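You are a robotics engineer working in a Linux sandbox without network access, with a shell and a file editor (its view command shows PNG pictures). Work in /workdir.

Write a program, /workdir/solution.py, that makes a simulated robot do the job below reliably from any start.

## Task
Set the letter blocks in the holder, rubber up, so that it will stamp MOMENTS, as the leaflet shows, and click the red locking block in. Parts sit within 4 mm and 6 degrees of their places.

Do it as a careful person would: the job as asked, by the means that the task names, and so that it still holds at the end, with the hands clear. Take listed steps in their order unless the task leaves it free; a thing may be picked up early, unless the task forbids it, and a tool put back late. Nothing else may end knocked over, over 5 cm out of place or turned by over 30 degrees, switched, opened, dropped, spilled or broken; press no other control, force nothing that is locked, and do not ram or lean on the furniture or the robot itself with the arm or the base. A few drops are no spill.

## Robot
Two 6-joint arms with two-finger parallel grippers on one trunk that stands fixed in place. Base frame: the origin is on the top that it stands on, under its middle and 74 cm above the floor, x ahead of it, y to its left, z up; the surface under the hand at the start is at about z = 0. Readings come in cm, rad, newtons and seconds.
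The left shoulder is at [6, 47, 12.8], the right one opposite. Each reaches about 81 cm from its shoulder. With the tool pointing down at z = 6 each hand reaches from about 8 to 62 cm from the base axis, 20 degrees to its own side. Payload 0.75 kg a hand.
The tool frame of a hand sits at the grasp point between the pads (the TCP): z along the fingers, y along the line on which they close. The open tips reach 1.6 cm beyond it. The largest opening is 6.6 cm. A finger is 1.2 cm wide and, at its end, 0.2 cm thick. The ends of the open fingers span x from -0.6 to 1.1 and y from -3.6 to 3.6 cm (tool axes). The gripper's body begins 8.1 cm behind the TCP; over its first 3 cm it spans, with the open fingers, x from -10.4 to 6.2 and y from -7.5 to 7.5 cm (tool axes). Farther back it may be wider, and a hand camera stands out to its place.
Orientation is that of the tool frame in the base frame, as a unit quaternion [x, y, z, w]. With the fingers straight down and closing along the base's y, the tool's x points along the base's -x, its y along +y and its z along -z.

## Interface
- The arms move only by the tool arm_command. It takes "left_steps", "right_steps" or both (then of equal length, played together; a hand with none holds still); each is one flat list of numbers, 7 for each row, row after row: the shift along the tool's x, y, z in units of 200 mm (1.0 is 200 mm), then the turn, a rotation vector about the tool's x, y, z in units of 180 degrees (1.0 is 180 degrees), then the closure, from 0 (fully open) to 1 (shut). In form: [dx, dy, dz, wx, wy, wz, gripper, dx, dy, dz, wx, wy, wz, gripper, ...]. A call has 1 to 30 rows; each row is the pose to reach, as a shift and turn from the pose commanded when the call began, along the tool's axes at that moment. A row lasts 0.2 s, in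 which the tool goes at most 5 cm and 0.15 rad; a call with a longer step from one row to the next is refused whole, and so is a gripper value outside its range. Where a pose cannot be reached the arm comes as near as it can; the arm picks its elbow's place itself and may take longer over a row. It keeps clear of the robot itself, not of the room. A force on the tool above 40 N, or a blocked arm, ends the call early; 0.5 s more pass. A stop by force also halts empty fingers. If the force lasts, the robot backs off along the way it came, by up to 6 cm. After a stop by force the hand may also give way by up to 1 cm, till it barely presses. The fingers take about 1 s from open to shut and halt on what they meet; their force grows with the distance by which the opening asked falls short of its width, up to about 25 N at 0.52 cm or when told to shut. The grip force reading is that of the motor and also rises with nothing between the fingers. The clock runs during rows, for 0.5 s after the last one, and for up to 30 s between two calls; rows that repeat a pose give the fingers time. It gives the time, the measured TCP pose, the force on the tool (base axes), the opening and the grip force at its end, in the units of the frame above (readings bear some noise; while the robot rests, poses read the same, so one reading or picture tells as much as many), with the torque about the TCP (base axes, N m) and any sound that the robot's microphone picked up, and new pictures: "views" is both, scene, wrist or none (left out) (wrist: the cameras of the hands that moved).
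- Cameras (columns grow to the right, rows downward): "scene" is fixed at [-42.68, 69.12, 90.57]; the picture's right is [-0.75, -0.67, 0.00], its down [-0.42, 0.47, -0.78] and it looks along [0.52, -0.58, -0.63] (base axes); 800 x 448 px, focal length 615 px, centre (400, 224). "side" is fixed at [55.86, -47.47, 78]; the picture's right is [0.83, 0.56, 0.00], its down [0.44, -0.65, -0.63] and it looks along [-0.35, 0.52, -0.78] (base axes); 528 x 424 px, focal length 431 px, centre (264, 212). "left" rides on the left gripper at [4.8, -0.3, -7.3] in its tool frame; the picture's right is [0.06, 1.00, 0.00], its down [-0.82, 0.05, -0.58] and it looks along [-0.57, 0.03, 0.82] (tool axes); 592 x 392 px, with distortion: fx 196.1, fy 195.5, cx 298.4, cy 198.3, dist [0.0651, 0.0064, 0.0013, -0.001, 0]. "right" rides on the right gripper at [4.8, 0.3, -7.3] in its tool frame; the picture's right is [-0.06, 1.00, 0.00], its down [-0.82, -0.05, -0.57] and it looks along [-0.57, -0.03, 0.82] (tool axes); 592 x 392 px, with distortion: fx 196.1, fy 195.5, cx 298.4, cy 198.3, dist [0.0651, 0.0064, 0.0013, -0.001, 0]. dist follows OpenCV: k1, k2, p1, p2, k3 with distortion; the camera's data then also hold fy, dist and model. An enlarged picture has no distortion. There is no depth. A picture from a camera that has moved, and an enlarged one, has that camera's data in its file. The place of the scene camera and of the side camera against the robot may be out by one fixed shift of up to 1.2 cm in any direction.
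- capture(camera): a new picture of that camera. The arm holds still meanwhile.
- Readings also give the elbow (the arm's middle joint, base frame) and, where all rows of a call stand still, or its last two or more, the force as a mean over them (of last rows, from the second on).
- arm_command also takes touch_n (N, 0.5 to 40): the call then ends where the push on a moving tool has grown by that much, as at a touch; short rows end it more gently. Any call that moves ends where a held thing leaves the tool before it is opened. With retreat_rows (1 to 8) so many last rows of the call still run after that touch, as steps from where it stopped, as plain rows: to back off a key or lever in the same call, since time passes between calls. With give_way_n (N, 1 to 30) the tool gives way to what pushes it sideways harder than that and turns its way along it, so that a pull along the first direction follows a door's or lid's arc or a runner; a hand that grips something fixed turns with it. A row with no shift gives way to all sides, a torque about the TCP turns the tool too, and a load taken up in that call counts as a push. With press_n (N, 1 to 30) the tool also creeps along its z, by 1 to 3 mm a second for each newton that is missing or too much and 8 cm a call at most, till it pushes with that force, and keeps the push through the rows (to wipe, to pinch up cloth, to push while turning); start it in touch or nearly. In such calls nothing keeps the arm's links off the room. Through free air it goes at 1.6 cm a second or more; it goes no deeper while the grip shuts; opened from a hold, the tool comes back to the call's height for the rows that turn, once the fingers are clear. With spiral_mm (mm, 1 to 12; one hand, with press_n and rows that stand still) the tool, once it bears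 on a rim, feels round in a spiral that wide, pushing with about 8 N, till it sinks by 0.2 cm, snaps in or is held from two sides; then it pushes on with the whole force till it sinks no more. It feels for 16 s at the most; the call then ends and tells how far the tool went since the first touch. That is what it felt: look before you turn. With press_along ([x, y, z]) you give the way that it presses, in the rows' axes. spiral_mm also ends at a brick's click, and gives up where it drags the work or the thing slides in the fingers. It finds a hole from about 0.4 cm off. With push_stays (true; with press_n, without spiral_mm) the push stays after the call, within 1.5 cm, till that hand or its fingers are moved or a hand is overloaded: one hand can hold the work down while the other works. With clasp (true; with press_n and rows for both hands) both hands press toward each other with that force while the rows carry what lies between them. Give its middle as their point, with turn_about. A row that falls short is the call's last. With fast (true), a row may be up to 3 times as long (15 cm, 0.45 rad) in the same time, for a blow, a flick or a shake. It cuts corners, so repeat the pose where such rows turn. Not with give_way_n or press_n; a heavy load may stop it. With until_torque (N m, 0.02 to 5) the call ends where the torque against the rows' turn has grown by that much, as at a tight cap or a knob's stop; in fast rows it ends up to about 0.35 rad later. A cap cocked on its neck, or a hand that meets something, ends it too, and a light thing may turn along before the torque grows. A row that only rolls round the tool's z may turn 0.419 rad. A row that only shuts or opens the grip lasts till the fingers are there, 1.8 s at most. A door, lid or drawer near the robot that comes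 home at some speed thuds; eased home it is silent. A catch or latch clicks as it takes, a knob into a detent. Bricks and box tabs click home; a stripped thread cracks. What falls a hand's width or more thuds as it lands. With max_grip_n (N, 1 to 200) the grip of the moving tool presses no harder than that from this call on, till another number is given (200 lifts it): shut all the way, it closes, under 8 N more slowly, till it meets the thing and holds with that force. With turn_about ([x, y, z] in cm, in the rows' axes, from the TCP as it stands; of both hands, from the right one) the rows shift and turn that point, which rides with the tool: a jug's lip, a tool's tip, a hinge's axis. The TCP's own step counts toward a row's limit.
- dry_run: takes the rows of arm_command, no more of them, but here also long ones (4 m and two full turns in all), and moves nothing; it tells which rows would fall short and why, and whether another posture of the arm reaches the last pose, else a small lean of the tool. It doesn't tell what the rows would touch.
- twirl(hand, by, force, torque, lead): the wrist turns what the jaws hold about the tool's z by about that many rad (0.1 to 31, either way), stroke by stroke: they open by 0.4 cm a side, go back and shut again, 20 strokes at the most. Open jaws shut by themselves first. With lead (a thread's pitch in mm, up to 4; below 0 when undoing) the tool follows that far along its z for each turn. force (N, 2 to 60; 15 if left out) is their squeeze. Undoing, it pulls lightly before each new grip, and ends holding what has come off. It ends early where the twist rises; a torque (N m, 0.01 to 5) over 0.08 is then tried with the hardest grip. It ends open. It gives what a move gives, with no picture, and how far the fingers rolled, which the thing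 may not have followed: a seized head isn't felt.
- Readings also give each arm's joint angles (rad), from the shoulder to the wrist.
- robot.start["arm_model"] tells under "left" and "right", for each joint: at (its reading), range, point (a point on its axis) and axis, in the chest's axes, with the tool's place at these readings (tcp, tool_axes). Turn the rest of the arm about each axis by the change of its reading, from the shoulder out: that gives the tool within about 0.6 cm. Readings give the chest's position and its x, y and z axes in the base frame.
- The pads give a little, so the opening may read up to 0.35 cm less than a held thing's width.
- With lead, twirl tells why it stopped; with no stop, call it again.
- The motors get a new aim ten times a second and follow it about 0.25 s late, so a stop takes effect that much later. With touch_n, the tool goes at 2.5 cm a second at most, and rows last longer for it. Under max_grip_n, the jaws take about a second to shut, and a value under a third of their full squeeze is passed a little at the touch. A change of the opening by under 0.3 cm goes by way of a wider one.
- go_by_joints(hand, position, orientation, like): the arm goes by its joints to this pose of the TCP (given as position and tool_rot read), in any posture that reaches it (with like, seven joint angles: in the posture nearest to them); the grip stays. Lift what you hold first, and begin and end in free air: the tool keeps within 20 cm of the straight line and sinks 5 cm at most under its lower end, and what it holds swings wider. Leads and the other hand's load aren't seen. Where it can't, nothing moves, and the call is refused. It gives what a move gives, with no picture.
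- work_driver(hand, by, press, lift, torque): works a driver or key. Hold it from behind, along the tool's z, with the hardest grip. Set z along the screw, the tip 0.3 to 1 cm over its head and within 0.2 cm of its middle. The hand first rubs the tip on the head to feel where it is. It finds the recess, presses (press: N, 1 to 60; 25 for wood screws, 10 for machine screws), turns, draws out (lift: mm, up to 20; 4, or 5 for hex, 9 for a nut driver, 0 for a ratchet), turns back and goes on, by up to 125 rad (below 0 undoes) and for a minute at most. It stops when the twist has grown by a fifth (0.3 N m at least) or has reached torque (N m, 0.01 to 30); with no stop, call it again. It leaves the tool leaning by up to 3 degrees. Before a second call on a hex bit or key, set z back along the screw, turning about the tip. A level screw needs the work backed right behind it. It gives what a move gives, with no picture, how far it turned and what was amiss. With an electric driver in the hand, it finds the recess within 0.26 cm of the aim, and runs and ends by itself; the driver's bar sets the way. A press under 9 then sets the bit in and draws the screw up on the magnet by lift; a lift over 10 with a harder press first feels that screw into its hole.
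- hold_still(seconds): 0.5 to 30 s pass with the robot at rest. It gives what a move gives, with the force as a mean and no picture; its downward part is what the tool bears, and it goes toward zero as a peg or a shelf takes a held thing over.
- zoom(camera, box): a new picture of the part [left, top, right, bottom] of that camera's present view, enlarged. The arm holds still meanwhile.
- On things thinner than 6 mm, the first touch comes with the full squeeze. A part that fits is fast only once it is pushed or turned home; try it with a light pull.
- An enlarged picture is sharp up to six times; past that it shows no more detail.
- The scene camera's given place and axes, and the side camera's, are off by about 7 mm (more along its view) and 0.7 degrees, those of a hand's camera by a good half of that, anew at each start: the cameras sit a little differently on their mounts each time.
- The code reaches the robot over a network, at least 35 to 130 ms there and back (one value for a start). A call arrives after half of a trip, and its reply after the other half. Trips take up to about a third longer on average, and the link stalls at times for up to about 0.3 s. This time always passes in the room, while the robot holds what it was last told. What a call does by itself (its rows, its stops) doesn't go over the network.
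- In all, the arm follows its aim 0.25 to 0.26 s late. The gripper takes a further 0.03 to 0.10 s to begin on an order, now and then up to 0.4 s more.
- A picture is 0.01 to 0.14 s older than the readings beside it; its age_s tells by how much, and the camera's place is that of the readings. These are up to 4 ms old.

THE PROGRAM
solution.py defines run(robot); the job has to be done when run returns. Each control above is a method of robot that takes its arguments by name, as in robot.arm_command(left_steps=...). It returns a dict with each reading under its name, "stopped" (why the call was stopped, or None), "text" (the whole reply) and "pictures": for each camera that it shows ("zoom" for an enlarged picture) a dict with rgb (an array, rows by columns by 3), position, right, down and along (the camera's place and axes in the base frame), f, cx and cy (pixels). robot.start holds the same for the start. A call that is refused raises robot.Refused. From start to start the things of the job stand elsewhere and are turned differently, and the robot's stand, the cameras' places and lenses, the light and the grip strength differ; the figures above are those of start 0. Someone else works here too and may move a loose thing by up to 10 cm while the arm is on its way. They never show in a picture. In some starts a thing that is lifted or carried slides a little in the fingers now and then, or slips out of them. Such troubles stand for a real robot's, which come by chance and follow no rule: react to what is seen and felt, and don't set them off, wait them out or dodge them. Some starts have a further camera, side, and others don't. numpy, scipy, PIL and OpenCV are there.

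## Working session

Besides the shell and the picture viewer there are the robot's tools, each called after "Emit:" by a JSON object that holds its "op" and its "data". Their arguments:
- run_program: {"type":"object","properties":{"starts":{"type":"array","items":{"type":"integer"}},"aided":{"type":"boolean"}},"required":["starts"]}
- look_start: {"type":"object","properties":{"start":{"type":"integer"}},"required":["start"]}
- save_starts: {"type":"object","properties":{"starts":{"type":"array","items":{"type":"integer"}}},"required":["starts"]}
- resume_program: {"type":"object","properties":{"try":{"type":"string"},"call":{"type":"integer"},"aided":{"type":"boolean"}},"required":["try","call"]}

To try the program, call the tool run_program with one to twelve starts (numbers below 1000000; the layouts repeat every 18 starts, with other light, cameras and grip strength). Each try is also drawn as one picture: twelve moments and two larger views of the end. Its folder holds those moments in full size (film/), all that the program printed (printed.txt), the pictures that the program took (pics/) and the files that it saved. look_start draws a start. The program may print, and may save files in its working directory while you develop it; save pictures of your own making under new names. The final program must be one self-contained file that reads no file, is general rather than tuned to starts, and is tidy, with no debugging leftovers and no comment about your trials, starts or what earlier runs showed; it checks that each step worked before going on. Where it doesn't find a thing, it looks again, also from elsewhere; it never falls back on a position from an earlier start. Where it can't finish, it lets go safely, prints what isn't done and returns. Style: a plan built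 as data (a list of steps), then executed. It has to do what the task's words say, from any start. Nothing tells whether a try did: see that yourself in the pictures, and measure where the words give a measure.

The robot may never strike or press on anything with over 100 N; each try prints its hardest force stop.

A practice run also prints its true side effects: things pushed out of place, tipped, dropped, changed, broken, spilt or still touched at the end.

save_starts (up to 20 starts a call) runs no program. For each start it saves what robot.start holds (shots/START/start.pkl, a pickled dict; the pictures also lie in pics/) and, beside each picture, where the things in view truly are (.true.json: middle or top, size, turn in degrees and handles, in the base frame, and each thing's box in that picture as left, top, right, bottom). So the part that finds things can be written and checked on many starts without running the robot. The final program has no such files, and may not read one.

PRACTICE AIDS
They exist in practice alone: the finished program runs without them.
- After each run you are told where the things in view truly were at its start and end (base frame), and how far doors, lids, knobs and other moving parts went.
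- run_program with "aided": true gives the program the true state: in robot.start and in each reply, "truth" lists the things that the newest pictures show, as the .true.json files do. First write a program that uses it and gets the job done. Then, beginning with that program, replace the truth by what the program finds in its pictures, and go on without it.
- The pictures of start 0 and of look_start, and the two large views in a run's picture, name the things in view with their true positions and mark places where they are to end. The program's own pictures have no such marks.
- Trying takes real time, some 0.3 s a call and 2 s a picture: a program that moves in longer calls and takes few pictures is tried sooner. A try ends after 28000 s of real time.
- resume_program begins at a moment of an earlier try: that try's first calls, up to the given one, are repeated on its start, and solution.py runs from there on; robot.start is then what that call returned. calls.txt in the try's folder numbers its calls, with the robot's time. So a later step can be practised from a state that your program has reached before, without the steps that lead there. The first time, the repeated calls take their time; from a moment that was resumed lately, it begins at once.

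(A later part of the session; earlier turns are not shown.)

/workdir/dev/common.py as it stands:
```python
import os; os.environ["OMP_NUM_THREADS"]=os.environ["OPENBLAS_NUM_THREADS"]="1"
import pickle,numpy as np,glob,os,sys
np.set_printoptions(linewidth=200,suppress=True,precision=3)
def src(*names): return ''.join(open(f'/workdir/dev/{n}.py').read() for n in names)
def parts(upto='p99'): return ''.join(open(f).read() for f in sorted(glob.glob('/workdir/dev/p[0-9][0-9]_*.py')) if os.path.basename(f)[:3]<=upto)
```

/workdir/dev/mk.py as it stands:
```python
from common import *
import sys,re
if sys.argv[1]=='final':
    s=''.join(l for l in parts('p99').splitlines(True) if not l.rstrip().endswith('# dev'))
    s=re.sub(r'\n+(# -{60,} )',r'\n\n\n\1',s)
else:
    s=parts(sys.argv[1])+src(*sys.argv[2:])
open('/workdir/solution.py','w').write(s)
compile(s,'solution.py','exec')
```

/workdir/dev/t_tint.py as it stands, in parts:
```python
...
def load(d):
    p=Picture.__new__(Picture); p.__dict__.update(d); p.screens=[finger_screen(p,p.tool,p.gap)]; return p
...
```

Emit:
{"op": "run_program", "data": {"starts": [1029,2032,2007,6], "aided": true}}

```text
start 1029: the program ran to its end; ended at 552 s after 272 calls; force stops 0; side effects: none; picture: runs/050_start1029/film.png
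truly, at the start (base frame, cm): pink letter block middle [18.2, -6.3, 2.0], turned -47.0 degrees; yellow letter block middle [10.7, 27.8, 1.4], turned -21.0 degrees; pink letter block middle [28.9, 27.6, 1.7], turned -44.0 degrees; green letter block middle [42.7, -21.0, 2.0], turned 61.0 degrees; blue letter block middle [15.1, 6.2, 1.7], turned -91.0 degrees; orange letter block middle [27.9, 9.9, 2.0], turned -106.0 degrees; white letter block middle [41.7, 11.9, 2.0], turned 167.0 degrees; red locking block middle [41.2, -1.6, 1.9], turned 116.0 degrees; purple letter block middle [36.0, -2.5, 2.0], turned -95.0 degrees; blue project board middle [30.0, -6.0, 0.7], turned -90.0 degrees; letter stamp holder middle [25.5, -6.0, 1.8], turned -90.0 degrees; title stamp leaflet middle [58.2, -5.2, 13.3], turned -89.0 degrees; grey letter block middle [30.0, -26.0, 2.0], turned -78.0 degrees; green twine spool middle [61.5, 49.0, 2.5], turned 90.0 degrees
truly, at the end (base frame, cm): pink letter block middle [25.4, -14.7, 3.2], turned -90.0 degrees; yellow letter block middle [25.5, -11.8, 3.2], turned 90.0 degrees; pink letter block middle [25.4, -8.9, 3.2], turned -90.0 degrees; green letter block middle [25.4, -6.3, 3.2], turned -90.0 degrees; blue letter block middle [25.4, -3.6, 3.2], turned -90.0 degrees; orange letter block middle [25.4, -1.2, 3.2], turned -90.0 degrees; white letter block middle [25.4, 1.0, 3.2], turned -90.0 degrees; red locking block middle [25.4, 3.1, 3.1], turned 90.0 degrees; grey letter block middle [30.0, -26.0, 2.0], turned -78.0 degrees; folded cream baby top middle [40.2, 68.6, 3.4], turned -89.0 degrees; folded blue baby top middle [40.4, 68.8, 1.4], turned -91.0 degrees; cream keepsake tray middle [40.2, 69.0, 1.3], turned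 -90.0 degrees; green twine spool middle [61.5, 49.0, 2.5], turned 90.0 degrees; letter stamp holder middle [25.4, -6.1, 1.8], turned -90.0 degrees; blue project board middle [30.0, -6.0, 0.7], turned -90.0 degrees
[272] Done: the row stamps MOMENTS and is locked.
sounds: 259:snap

start 2032: the program ran to its end; ended at 562 s after 289 calls; force stops 0; side effects: none; picture: runs/050_start2032/film.png
truly, at the start (base frame, cm): pink letter block middle [23.0, -44.8, 1.4], turned 76.0 degrees; yellow letter block middle [31.6, -13.5, 2.0], turned 139.0 degrees; pink letter block middle [29.2, 4.5, 2.0], turned 57.0 degrees; green letter block middle [26.4, -30.2, 2.0], turned 4.0 degrees; blue letter block middle [25.2, 19.2, 2.0], turned 162.0 degrees; orange letter block middle [25.9, -22.9, 2.0], turned -124.0 degrees; white letter block middle [1.4, -32.2, 1.4], turned 122.0 degrees; red locking block middle [10.3, 22.3, 1.9], turned -110.0 degrees; purple letter block middle [26.0, -2.5, 2.0], turned -95.0 degrees; title stamp leaflet middle [48.0, -5.8, 13.3], turned -88.0 degrees; blue project board middle [20.0, -6.0, 0.7], turned -90.0 degrees; letter stamp holder middle [15.5, -6.0, 1.8], turned -90.0 degrees; grey letter block middle [20.0, -26.0, 2.0], turned -78.0 degrees; pink twine spool middle [52.5, -60.0, 2.5], turned 90.0 degrees
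truly, at the end (base frame, cm): pink letter block middle [15.3, -14.6, 3.2], turned -90.0 degrees; yellow letter block middle [15.3, -11.7, 3.2], turned -90.0 degrees; pink letter block middle [15.4, -8.8, 3.2], turned -90.0 degrees; green letter block middle [15.4, -6.2, 3.2], turned -90.0 degrees; blue letter block middle [15.4, -3.8, 3.2], turned -90.0 degrees; orange letter block middle [15.4, -1.2, 3.2], turned -90.0 degrees; white letter block middle [15.4, 1.0, 3.2], turned -90.0 degrees; red locking block middle [15.4, 3.2, 3.1], turned 90.0 degrees; grey letter block middle [20.0, -26.0, 2.0], turned -78.0 degrees; folded cream baby top middle [30.3, 68.6, 3.4], turned -89.0 degrees; green twine spool middle [51.5, 49.0, 2.5], turned 90.0 degrees; folded blue baby top middle [30.4, 68.8, 1.4], turned -91.0 degrees; cream keepsake tray middle [30.2, 69.0, 1.3], turned -90.0 degrees; pink twine spool middle [52.5, -60.0, 2.5], turned 90.0 degrees; blue project board middle [20.0, -6.0, 0.7], turned -90.0 degrees; letter stamp holder middle [15.4, -5.9, 1.8], turned -90.0 degrees
[289] Done: the row stamps MOMENTS and is locked.
sounds: 276:snap

start 2007: the program ran to its end; ended at 524 s after 262 calls; force stops 0; side effects: none; picture: runs/050_start2007/film.png
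truly, at the start (base frame, cm): pink letter block middle [24.6, -36.7, 1.4], turned -96.0 degrees; yellow letter block middle [14.5, 29.4, 2.0], turned 8.0 degrees; pink letter block middle [26.8, 9.1, 2.0], turned 59.0 degrees; green letter block middle [39.7, -13.4, 1.8], turned 136.0 degrees; blue letter block middle [16.2, 37.4, 1.4], turned 140.0 degrees; orange letter block middle [36.0, -23.4, 2.0], turned 163.0 degrees; white letter block middle [28.6, 17.7, 2.0], turned 113.0 degrees; red locking block middle [17.7, 20.2, 1.9], turned -49.0 degrees; purple letter block middle [31.0, 2.5, 2.0], turned -95.0 degrees; title stamp leaflet middle [53.1, -4.8, 13.3], turned -89.0 degrees; blue project board middle [25.0, -1.0, 0.7], turned -90.0 degrees; letter stamp holder middle [20.5, -1.0, 1.8], turned -90.0 degrees; grey letter block middle [25.0, -21.0, 2.0], turned -78.0 degrees; green twine spool middle [56.5, 54.0, 2.5], turned 90.0 degrees
truly, at the end (base frame, cm): pink letter block middle [20.4, -9.7, 3.2], turned -90.0 degrees; yellow letter block middle [20.4, -6.8, 3.2], turned 90.0 degrees; pink letter block middle [20.4, -3.9, 3.2], turned -90.0 degrees; green letter block middle [20.4, -1.2, 3.2], turned -90.0 degrees; blue letter block middle [20.4, 1.2, 3.2], turned -90.0 degrees; orange letter block middle [20.4, 3.7, 3.2], turned -90.0 degrees; white letter block middle [20.4, 5.9, 3.2], turned -90.0 degrees; red locking block middle [20.4, 8.1, 3.1], turned 90.0 degrees; grey letter block middle [25.0, -21.0, 2.0], turned -78.0 degrees; folded cream baby top middle [35.3, 73.6, 3.4], turned -89.0 degrees; green twine spool middle [56.5, 54.0, 2.5], turned 90.0 degrees; folded blue baby top middle [35.4, 73.8, 1.4], turned -91.0 degrees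; cream keepsake tray middle [35.2, 74.0, 1.3], turned -90.0 degrees; pink twine spool middle [57.5, -55.0, 2.5], turned 90.0 degrees
[262] Done: the row stamps MOMENTS and is locked.
sounds: 249:snap

start 6: the program ran to its end; ended at 580 s after 303 calls; force stops 0; side effects: none; picture: runs/050_start6/film.png
truly, at the start (base frame, cm): pink letter block middle [6.8, -6.7, 2.0], turned -8.0 degrees; yellow letter block middle [5.7, 7.0, 1.9], turned 138.0 degrees; pink letter block middle [34.6, 11.7, 1.8], turned 45.0 degrees; green letter block middle [31.1, -20.1, 2.0], turned -48.0 degrees; blue letter block middle [2.8, -19.9, 1.4], turned -151.0 degrees; orange letter block middle [29.0, -28.2, 2.0], turned 176.0 degrees; white letter block middle [19.2, -20.4, 2.0], turned 164.0 degrees; red locking block middle [29.9, -8.8, 1.9], turned -18.0 degrees; green twine spool middle [51.5, 49.0, 2.5], turned 90.0 degrees; folded cream baby top middle [30.3, 68.6, 3.4], turned -89.0 degrees; folded blue baby top middle [30.4, 68.8, 1.4], turned -91.0 degrees; cream keepsake tray middle [30.2, 69.0, 1.3], turned -90.0 degrees; grey letter block middle [20.0, -26.0, 2.0], turned -78.0 degrees; title stamp leaflet middle [48.2, -4.5, 13.3], turned -90.0 degrees; blue project board middle [20.0, -6.0, 0.7], turned -90.0 degrees; purple letter block middle [26.0, -2.5, 2.0], turned -95.0 degrees
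truly, at the end (base frame, cm): pink letter block middle [15.4, -14.8, 3.2], turned -90.0 degrees; yellow letter block middle [15.3, -11.9, 3.2], turned 90.0 degrees; pink letter block middle [15.4, -9.0, 3.2], turned -90.0 degrees; green letter block middle [15.4, -6.4, 3.2], turned -90.0 degrees; blue letter block middle [15.4, -4.0, 3.2], turned 90.0 degrees; orange letter block middle [15.4, -1.6, 3.2], turned -90.0 degrees; white letter block middle [15.4, 0.6, 3.2], turned -90.0 degrees; red locking block middle [15.4, 3.0, 3.1], turned 90.0 degrees; grey letter block middle [20.0, -26.0, 2.0], turned -78.0 degrees; folded cream baby top middle [30.3, 68.6, 3.4], turned -89.0 degrees; green twine spool middle [51.5, 49.0, 2.5], turned 90.0 degrees; folded blue baby top middle [30.4, 68.8, 1.4], turned -91.0 degrees; cream keepsake tray middle [30.2, 69.0, 1.3], turned -90.0 degrees; pink twine spool middle [52.5, -60.0, 2.5], turned 90.0 degrees; blue project board middle [20.0, -6.0, 0.7], turned -90.0 degrees; letter stamp holder middle [15.4, -6.1, 1.8], turned -90.0 degrees
[303] Done: the row stamps MOMENTS and is locked.
sounds: 291:snap
```

```bash
cd /workdir/dev; cat tr.py; cat p60_scene.py; grep -n "seated\|home\|entry\|down \|press" ../runs/050_start6/notes.txt | tail -70
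```

```text
from common import *
run,name=sys.argv[1:3]; log=pickle.load(open(f'../runs/{run}/log.pkl','rb')); last=None
for i in range(int(sys.argv[3]),min(int(sys.argv[4]),len(log))):
    n,a,r=log[i]
    if not isinstance(r,dict): print(i,r); continue
    T=[(np.round(t['centre'],1).tolist(),t['yaw'],t['tilt']) for t in r.get('truth',[]) if t['name'].startswith(name)]
    if T and T!=last: print(i,n,T); last=T


# ---------------------------------------------------------------- what stands on the table

ROW = ["M", "O", "M", "E", "N", "T", "S", "red"]
LOCK = ROW.index("red")
PACKED = 4  # so many letters are pushed up to the first end; the others share out the channel's spare length
SPARE = 2 * CHANNEL[0] - sum(WIDTHS[name] for name in ROW)
SURE = 0.35  # the match from which a spot is taken for a block

# In the holder's frame: the pose and half size of each fixed thing, and the clearance that a fingertip likes from it.
LEAFLET_FOOT = 22.9
BENCH = [(make_pose(position=(*BOARD_MIDDLE, 0)), np.r_[BOARD, BOARD_TOP], 0.4),
         (make_pose(position=(0, 0, RIM / 2)), np.r_[HOLDER, RIM / 2], 0.3),
         (make_pose(turn(-30 * DEG * X), (0, LEAFLET_FOOT, 0)) @ make_pose(position=(0, 4, 15)), np.array([29, 4, 16]), 1.3)]

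# The robot's post and arm bases: middle and radius of their feet; middle, radius, height and clearance of their parts.
FEET = [(np.zeros(2), 5.5), (np.array([6, 47]), 10.8), (np.array([6, -47]), 10.8)]
PILLARS = [(FEET[0][0], 5.5, 4.8, 0.7), (FEET[0][0], 3.5, 10.0, 0.7),
           *((middle, radius, top, 1.5) for middle, _ in FEET[1:] for radius, top in ((11.6, 8.5), (8.0, 19.0)))]
POST = make_pose(position=4 * Z), np.array([3.5, 3.5, 6])
POLE_FOOT, POLE_AXIS, POLE_RADIUS = 4.5 * Z, unit(np.array([-0.2, 0, 1])), 2.3


def hand_points(gap):
    """Points on a hand in the tool's frame, and for each how much more clearance it likes than a fingertip."""
    finger = np.vstack([lattice(np.linspace(-1, 1, 3) * (0.55 + 0.35 * back), (0, 0.2 + 0.4 * back), TIP - back).reshape(-1, 3)
                        for back in (0, 0.6, 1.3, 2.2, 3.4, 5, 6.6)])
    body = [lattice((-3, 0, 3), np.linspace(-7.5, 7.5, 7), (-8.1, -11)),
            lattice((4, 6.2), (-2, 0, 2), (-6.3, -8.5, -11)),
            lattice((-5, -7.7, -10.4), (-2.3, 0, 2.3), (-8.1, -10.5, -13)),
            lattice((-3.5, 0, 3.5), (-3.5, 0, 3.5), (-14, -17, -20, -23))]
    points = np.vstack(both_fingers(finger, gap) + [part.reshape(-1, 3) for part in body])
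    return points, np.interp(-points[:, 2], (0, 8), (1, 2.5))


class Scene:
    """The holder, the blocks seated in it (by slot, in its frame) and the loose things."""

    def __init__(self, calibration):
        self.calibration, self.surveyed, self.spots, self.seated = calibration, False, [], {}

    def loose(self, but=None):
        guesses = [spot.best for spot in self.spots if spot is not but]
        return [kind.box(pose) for kind, merit, pose in guesses if merit > SURE and self.allows(pose[:3, 3], 1.6)]

    def row(self, but=None):
        holder = self.calibration.holder()
        return [KINDS[ROW[slot]].box(holder @ pose) for slot, pose in self.seated.items() if slot != but]

    def gauge(self, gap, but=None, load=None, row=True):
        """A measure of how crowded a hand is at a pose: 0 with room all round, 1 where it touches something.

        but is a spot to leave out, load the points of a held block in the tool's frame; row counts the seated blocks.
        """
        points, liking = hand_points(gap)
        if load is not None:
            points, liking = np.vstack([points, load]), np.r_[liking, np.full(len(load), 1.5)]
        holder = self.calibration.holder()
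        boxes = [(*box, 0.6) for box in self.loose(but) + (self.row() if row else [])]
        bench = [(holder @ pose, half, margin) for pose, half, margin in BENCH if self.surveyed]

        def crowding(tool):
            placed = apply(tool, points)
            aside = np.linalg.norm(np.cross(placed - POLE_FOOT, POLE_AXIS), axis=1) - POLE_RADIUS
            rooms = [placed[:, 2] / 0.4, aside / 0.8]
            rooms += [cylinder_distance(placed, middle, radius, top) / margin
                      for middle, radius, top, margin in PILLARS if length(tool[:2, 3] - middle) < 36]
            near = [box for box in boxes if tool[2, 3] < 14 and length((tool - box[0])[:3, 3]) < 18]
            rooms += [box_distance(placed, pose, half) / margin for pose, half, margin in bench + near]
            return max(0.0, 1 - float(np.min(np.array(rooms) / liking)))
        return crowding

    def allows(self, points, margin=0.6):
        """Where a loose block can lie, with its middle at least the margin from the robot."""
        local = apply(invert(self.calibration.holder()), points)
        clear = (local[..., 1] < LEAFLET_FOOT - 1) & (points[..., 0] > -6)
        for middle, radius in FEET:
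            clear &= np.linalg.norm(points[..., :2] - middle, axis=-1) > radius + margin
        return clear

    def resting_point(self, pose):
        """About where the middle of a block is that lies at this x and y: on the holder, the board or the table."""
        holder = self.calibration.holder()
        on_board = np.all(np.abs((invert(holder) @ pose)[:2, 3] - BOARD_MIDDLE) < BOARD + 1)
        return np.r_[pose[:2, 3], 3.5 if on_holder(holder, pose) else 1.9 if on_board else 1.4]

    def span(self, slot):
        """The least and the most x in the holder for the middle of a slot's block, once its neighbours are packed."""
        half = WIDTHS[ROW[slot]] / 2
        later = [pose[0, 3] + WIDTHS[ROW[other]] / 2 for other, pose in self.seated.items() if other > slot]
        return max(later, default=-CHANNEL[0]) + half, CHANNEL[0] - sum(WIDTHS[name] for name in ROW[:slot]) - half

    def landing(self, slot):
        """The x at which to lower a slot's block: a letter clear of its neighbours, the locking block by the end wall."""
        low, high = self.span(slot)
        if slot - 1 in self.seated:
            high = min(high, self.seated[slot - 1][0, 3] - (WIDTHS[ROW[slot - 1]] + WIDTHS[ROW[slot]]) / 2)
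        return low if slot == LOCK else high - min(0.6, (high - low) / 2)

    def seat(self, slot):
        """Where a slot's block belongs in the holder."""
        share = 0 if slot < PACKED else slot / LOCK
        return make_pose(position=(self.span(slot)[1] - share * SPARE, 0, FLOOR + KINDS[ROW[slot]].half[2]))
19:[44] entry [-0.04  0.03 -0.03 -0.02 -0.21  0.16] [ 0.6  2.5 -1.6]
21:[46] down [ 7.92 -0.22  3.34] [-0.7 -0.1  0.4]
22:[47] home [-0.03 -0.21  0.16] [0.3 0.8 0.2] [ 0.1  3.4 -1.1]
24:[51] seated M 1.26 0.64 [-0.06 -0.    0.07] [-0.   0.4  0.2]
56:[96] seated M 1.09 0.73 [0.02 0.03 0.09] [ 1.2  1.8 -0.2]
59:[98] entry [ 0.01  0.04 -0.11 -0.    0.08 -0.15] [ 0.3  1.3 -0.7]
61:[100] down [ 5.02 -0.02  3.25] [0.3 0.3 5. ]
62:[101] home [-0.03 -0.1   0.17] [0.2 0.8 0.2] [ 1.   3.2 -0.3]
64:[105] seated O 1.55 0.85 [ 0.04 -0.03  0.12] [-0.3  1.9  0. ]
82:[126] seated O -0.11 0.72 [ 0.18 -0.03 -0.05] [0.6 1.5 0.7]
88:[131] entry [ 0.09 -0.12  0.02 -0.15 -0.06  0.11] [ 0.5 -1.4  0. ]
90:[133] down [ 2.33 -0.03  3.32] [-0.1 -1.8  0.6]
91:[134] home [-0.05 -0.03  0.17] [-0.1  0.5 -0.1] [-1.5 12.6  3.7]
93:[138] seated M 1.29 0.63 [-0.02  0.04  0.09] [-0.7  0.1  0.2]
110:[156] seated M 1.29 0.73 [0.06 0.08 0.08] [1.4 1.6 0.2]
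115:[160] entry [-0.04 -0.02 -0.06  0.01  0.08  0.07] [-0.1 -2.  -0.7]
117:[162] down [-0.54 -0.03  3.28] [-0.2 -3.8 -0.2]
118:[163] home [ 0.01 -0.03  0.14] [0.  0.4 0.4] [0.7 5.5 2.1]
120:[167] seated E 1.2 0.91 [-0.08  0.06  0.06] [-0.1  1.3 -0.1]
138:[185] seated E 1.35 0.89 [0.   0.08 0.11] [ 0.9  1.8 -0.1]
142:[188] entry [-0.02  0.03  0.03 -0.12  0.01  0.31] [-0.1 -2.9 -1.1]
144:[190] down [-2.88 -0.07  3.24] [0.4 2.4 1.8]
145:[191] home [-0.06 -0.07  0.16] [-0.3  0.2  0.2] [-0.1  0.6  0.2]
147:[195] seated N 1.26 0.87 [ 0.05 -0.01  0.04] [-0.2  1.9 -0.1]
165:[213] seated N 0.95 0.86 [0.07 0.   0.11] [0.7 2.5 0.1]
168:[215] entry [ 0.04  0.03  0.06 -0.07  0.08 -0.02] [-0.3  0.5 -0.2]
170:[217] down [-5.47 -0.05  3.26] [0.1 1.4 0.5]
171:[218] home [-0.19 -0.05  0.14] [ 0.2  0.5 -0.3] [1.1 4.  1.4]
173:[222] seated T 1.5 0.82 [-0.11  0.03  0.04] [-0.5 -0.8 -0.5]
191:[240] seated T 1.63 0.77 [-0.13  0.06  0.05] [ 0.2  0.7 -0.4]
197:[245] entry [ 0.06  0.01  0.09  0.04 -0.14 -0.07] [ 0.2 -1.5 -1.2]
199:[247] down [-7.85 -0.07  3.35] [-0.4 -2.3 -1. ]
200:[248] home [-0.18 -0.06  0.25] [0.1 0.7 0.1] [ 0.6 -0.8 -0.3]
202:[252] seated S 1.04 0.83 [-0.41  0.02  0.15] [ 0.1  3.1 -0. ]
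204:[254] seated M 1.62 0.84 [-0.03  0.02  0.01] [0.  1.6 0.1]
205:[254] seated O 1.32 0.87 [-0.04 -0.03  0.04] [-0.1  0.6  0.1]
206:[254] seated M 1.16 0.77 [-0.11  0.04 -0.07] [-0.2  0.1  0. ]
208:[256] seated E 0.74 0.91 [-0.02  0.04 -0.  ] [-0.1  1.1 -0. ]
209:[256] seated N 0.81 0.74 [-0.   -0.03 -0.02] [-0.4  0.7 -0.2]
210:[256] seated T 0.77 0.8 [-0.16  0.03  0.09] [0.8 1.4 0.1]
212:[259] seated S 0.94 0.84 [-0.39  0.02  0.15] [-0.9 -1.7 -0.2]
228:[275] seated S 0.64 0.64 [-0.37  0.01  0.21] [0.6 2.1 0.3]
231:[277] entry [-0.02  0.04  0.01  0.15  0.06  0.15] [-0.2 -0.7 -0.9]
233:[279] down [-9.24  0.03  2.97] [ 1.7  6.  -0.3]
234:[280] home [-0.21  0.02  0.08] [ 0.1 -0.1 -0.1] [ 0.4 -1.9 -0.2]
235:[281] press 7  [ 0.2 -2.   1.2] [ 0.14 -0.18 -0.4 ]
236:[283] press 11  [ 0.1 -3.2  0.2] [ 0.15 -0.24 -0.36]
237:[285] press 15  [-0.1 -0.9  5.3] [ 0.13 -0.28 -0.41]
238:[287] press 19  [ 1.6  3.1 11.6] [ 0.13 -0.27 -0.43]
239:[289] press 24  [-0.4 -2.2 10.9] [ 0.13 -0.2  -0.43]
240:[291] press 30 snap [ 2.5 11.7 14.3] [ 0.1   0.   -0.35]
242:[295] seated red 0.42 0.87 [ 0.01  0.   -0.05] [-0.7  0.1  0.3]
244:[297] seated M 1.63 0.86 [-0.04  0.01  0.02] [-0.   1.7  0.2]
245:[297] seated O 1.35 0.89 [-0.05 -0.04  0.04] [-0.1  0.9  0.1]
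246:[297] seated M 1.17 0.79 [-0.13  0.03 -0.07] [-0.2  0.4  0.1]
248:[299] seated E 0.76 0.91 [0.07 0.04 0.03] [-0.1  1.9 -0. ]
249:[299] seated N 0.79 0.77 [ 0.14 -0.03  0.03] [ 0.   3.1 -0. ]
250:[299] seated T 0.74 0.85 [ 0.13  0.02 -0.05] [-0.3  2.4 -0. ]
252:[302] seated red 0.42 0.89 [-0.07 -0.    0.06] [-0.9 -0.6  1. ]
253:[302] seated S 0.7 0.84 [ 0.48 -0.09  0.04] [-1.5 -0.4 -0.1]
```

```bash
cd /workdir/dev; cat > t_end.py <<'E'
from common import *
import gc
for run in sys.argv[1:]:
    log=pickle.load(open(f'../runs/{run}/log.pkl','rb'))
    last={}
    for n,a,r in log:
        if isinstance(r,dict):
            for t in r.get('truth',[]):
                last[(t['name'],tuple(np.round(t.get('size',[0]),1)), round(t['centre'][1]/2.0) if t['name'].startswith('pink letter') and t['centre'][2]>3 else 0)]=t
    H=[t for k,t in last.items() if 'holder' in k[0]][0]
    print(run,H['centre'],H['yaw'])
    for k,t in last.items():
        if 'block' in k[0] and 3<t['centre'][2]<3.4: print('  ',k[0],np.round(np.array(t['centre'])-H['centre'],2),t['yaw'],t['tilt'])
    del log; gc.collect()
E
timeout 200 python t_end.py 050_start6 050_start2007; grep -n "^CHANNEL\|^WIDTHS\|^FLOOR\|^RIM\|^HOLDER" p*.py
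```

```text
050_start6 [15.4, -6.1, 1.8] -90.0
   yellow letter block [-0.1 -5.8  1.4] 90.0 0
   green letter block [ 0.  -0.3  1.4] -90.0 0
   blue letter block [0.  2.1 1.4] 90.0 0
   orange letter block [0.  4.5 1.4] -90.0 0
   white letter block [0.  6.7 1.4] -90.0 0
   red locking block [0.  9.1 1.3] 90.0 0
   pink letter block [ 0.  -2.9  1.4] -90.0 0
   pink letter block [ 0.  -8.7  1.4] -90.0 0
050_start2007 [20.4, -1.0, 1.8] -90.0
   yellow letter block [ 0.  -5.8  1.4] 90.0 0
   green letter block [ 0.  -0.2  1.4] -90.0 0
   blue letter block [0.  2.2 1.4] -90.0 0
   orange letter block [0.  4.7 1.4] -90.0 0
   white letter block [0.  6.9 1.4] -90.0 0
   red locking block [0.  9.1 1.3] 90.0 0
   pink letter block [ 0.  -8.7  1.4] -90.0 0
   pink letter block [ 0.  -2.9  1.4] -90.0 0
p40_holder.py:5:HOLDER = np.array([11.4, 2.75])
p40_holder.py:6:CHANNEL = np.array([10.2, 1.55])
p40_holder.py:7:RIM, FLOOR, SOLE, BOARD_TOP = 2.9, 1.8, 1.2, 0.6
p45_block.py:5:WIDTHS = {"M": 3.1, "O": 2.7, "E": 2.2, "N": 2.5, "T": 2.4, "S": 2.0, "A": 2.8, "R": 2.4, "red": 2.0}
```

```bash
cd /workdir/dev; python mk.py final; cp ../solution.py final_d.py; wc -l ../solution.py; grep -n "note(\|# dev\|open(" ../solution.py; python -m pyflakes ../solution.py 2>&1 | head
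```

```text
1824 ../solution.py
python3.13: No module named pyflakes
```

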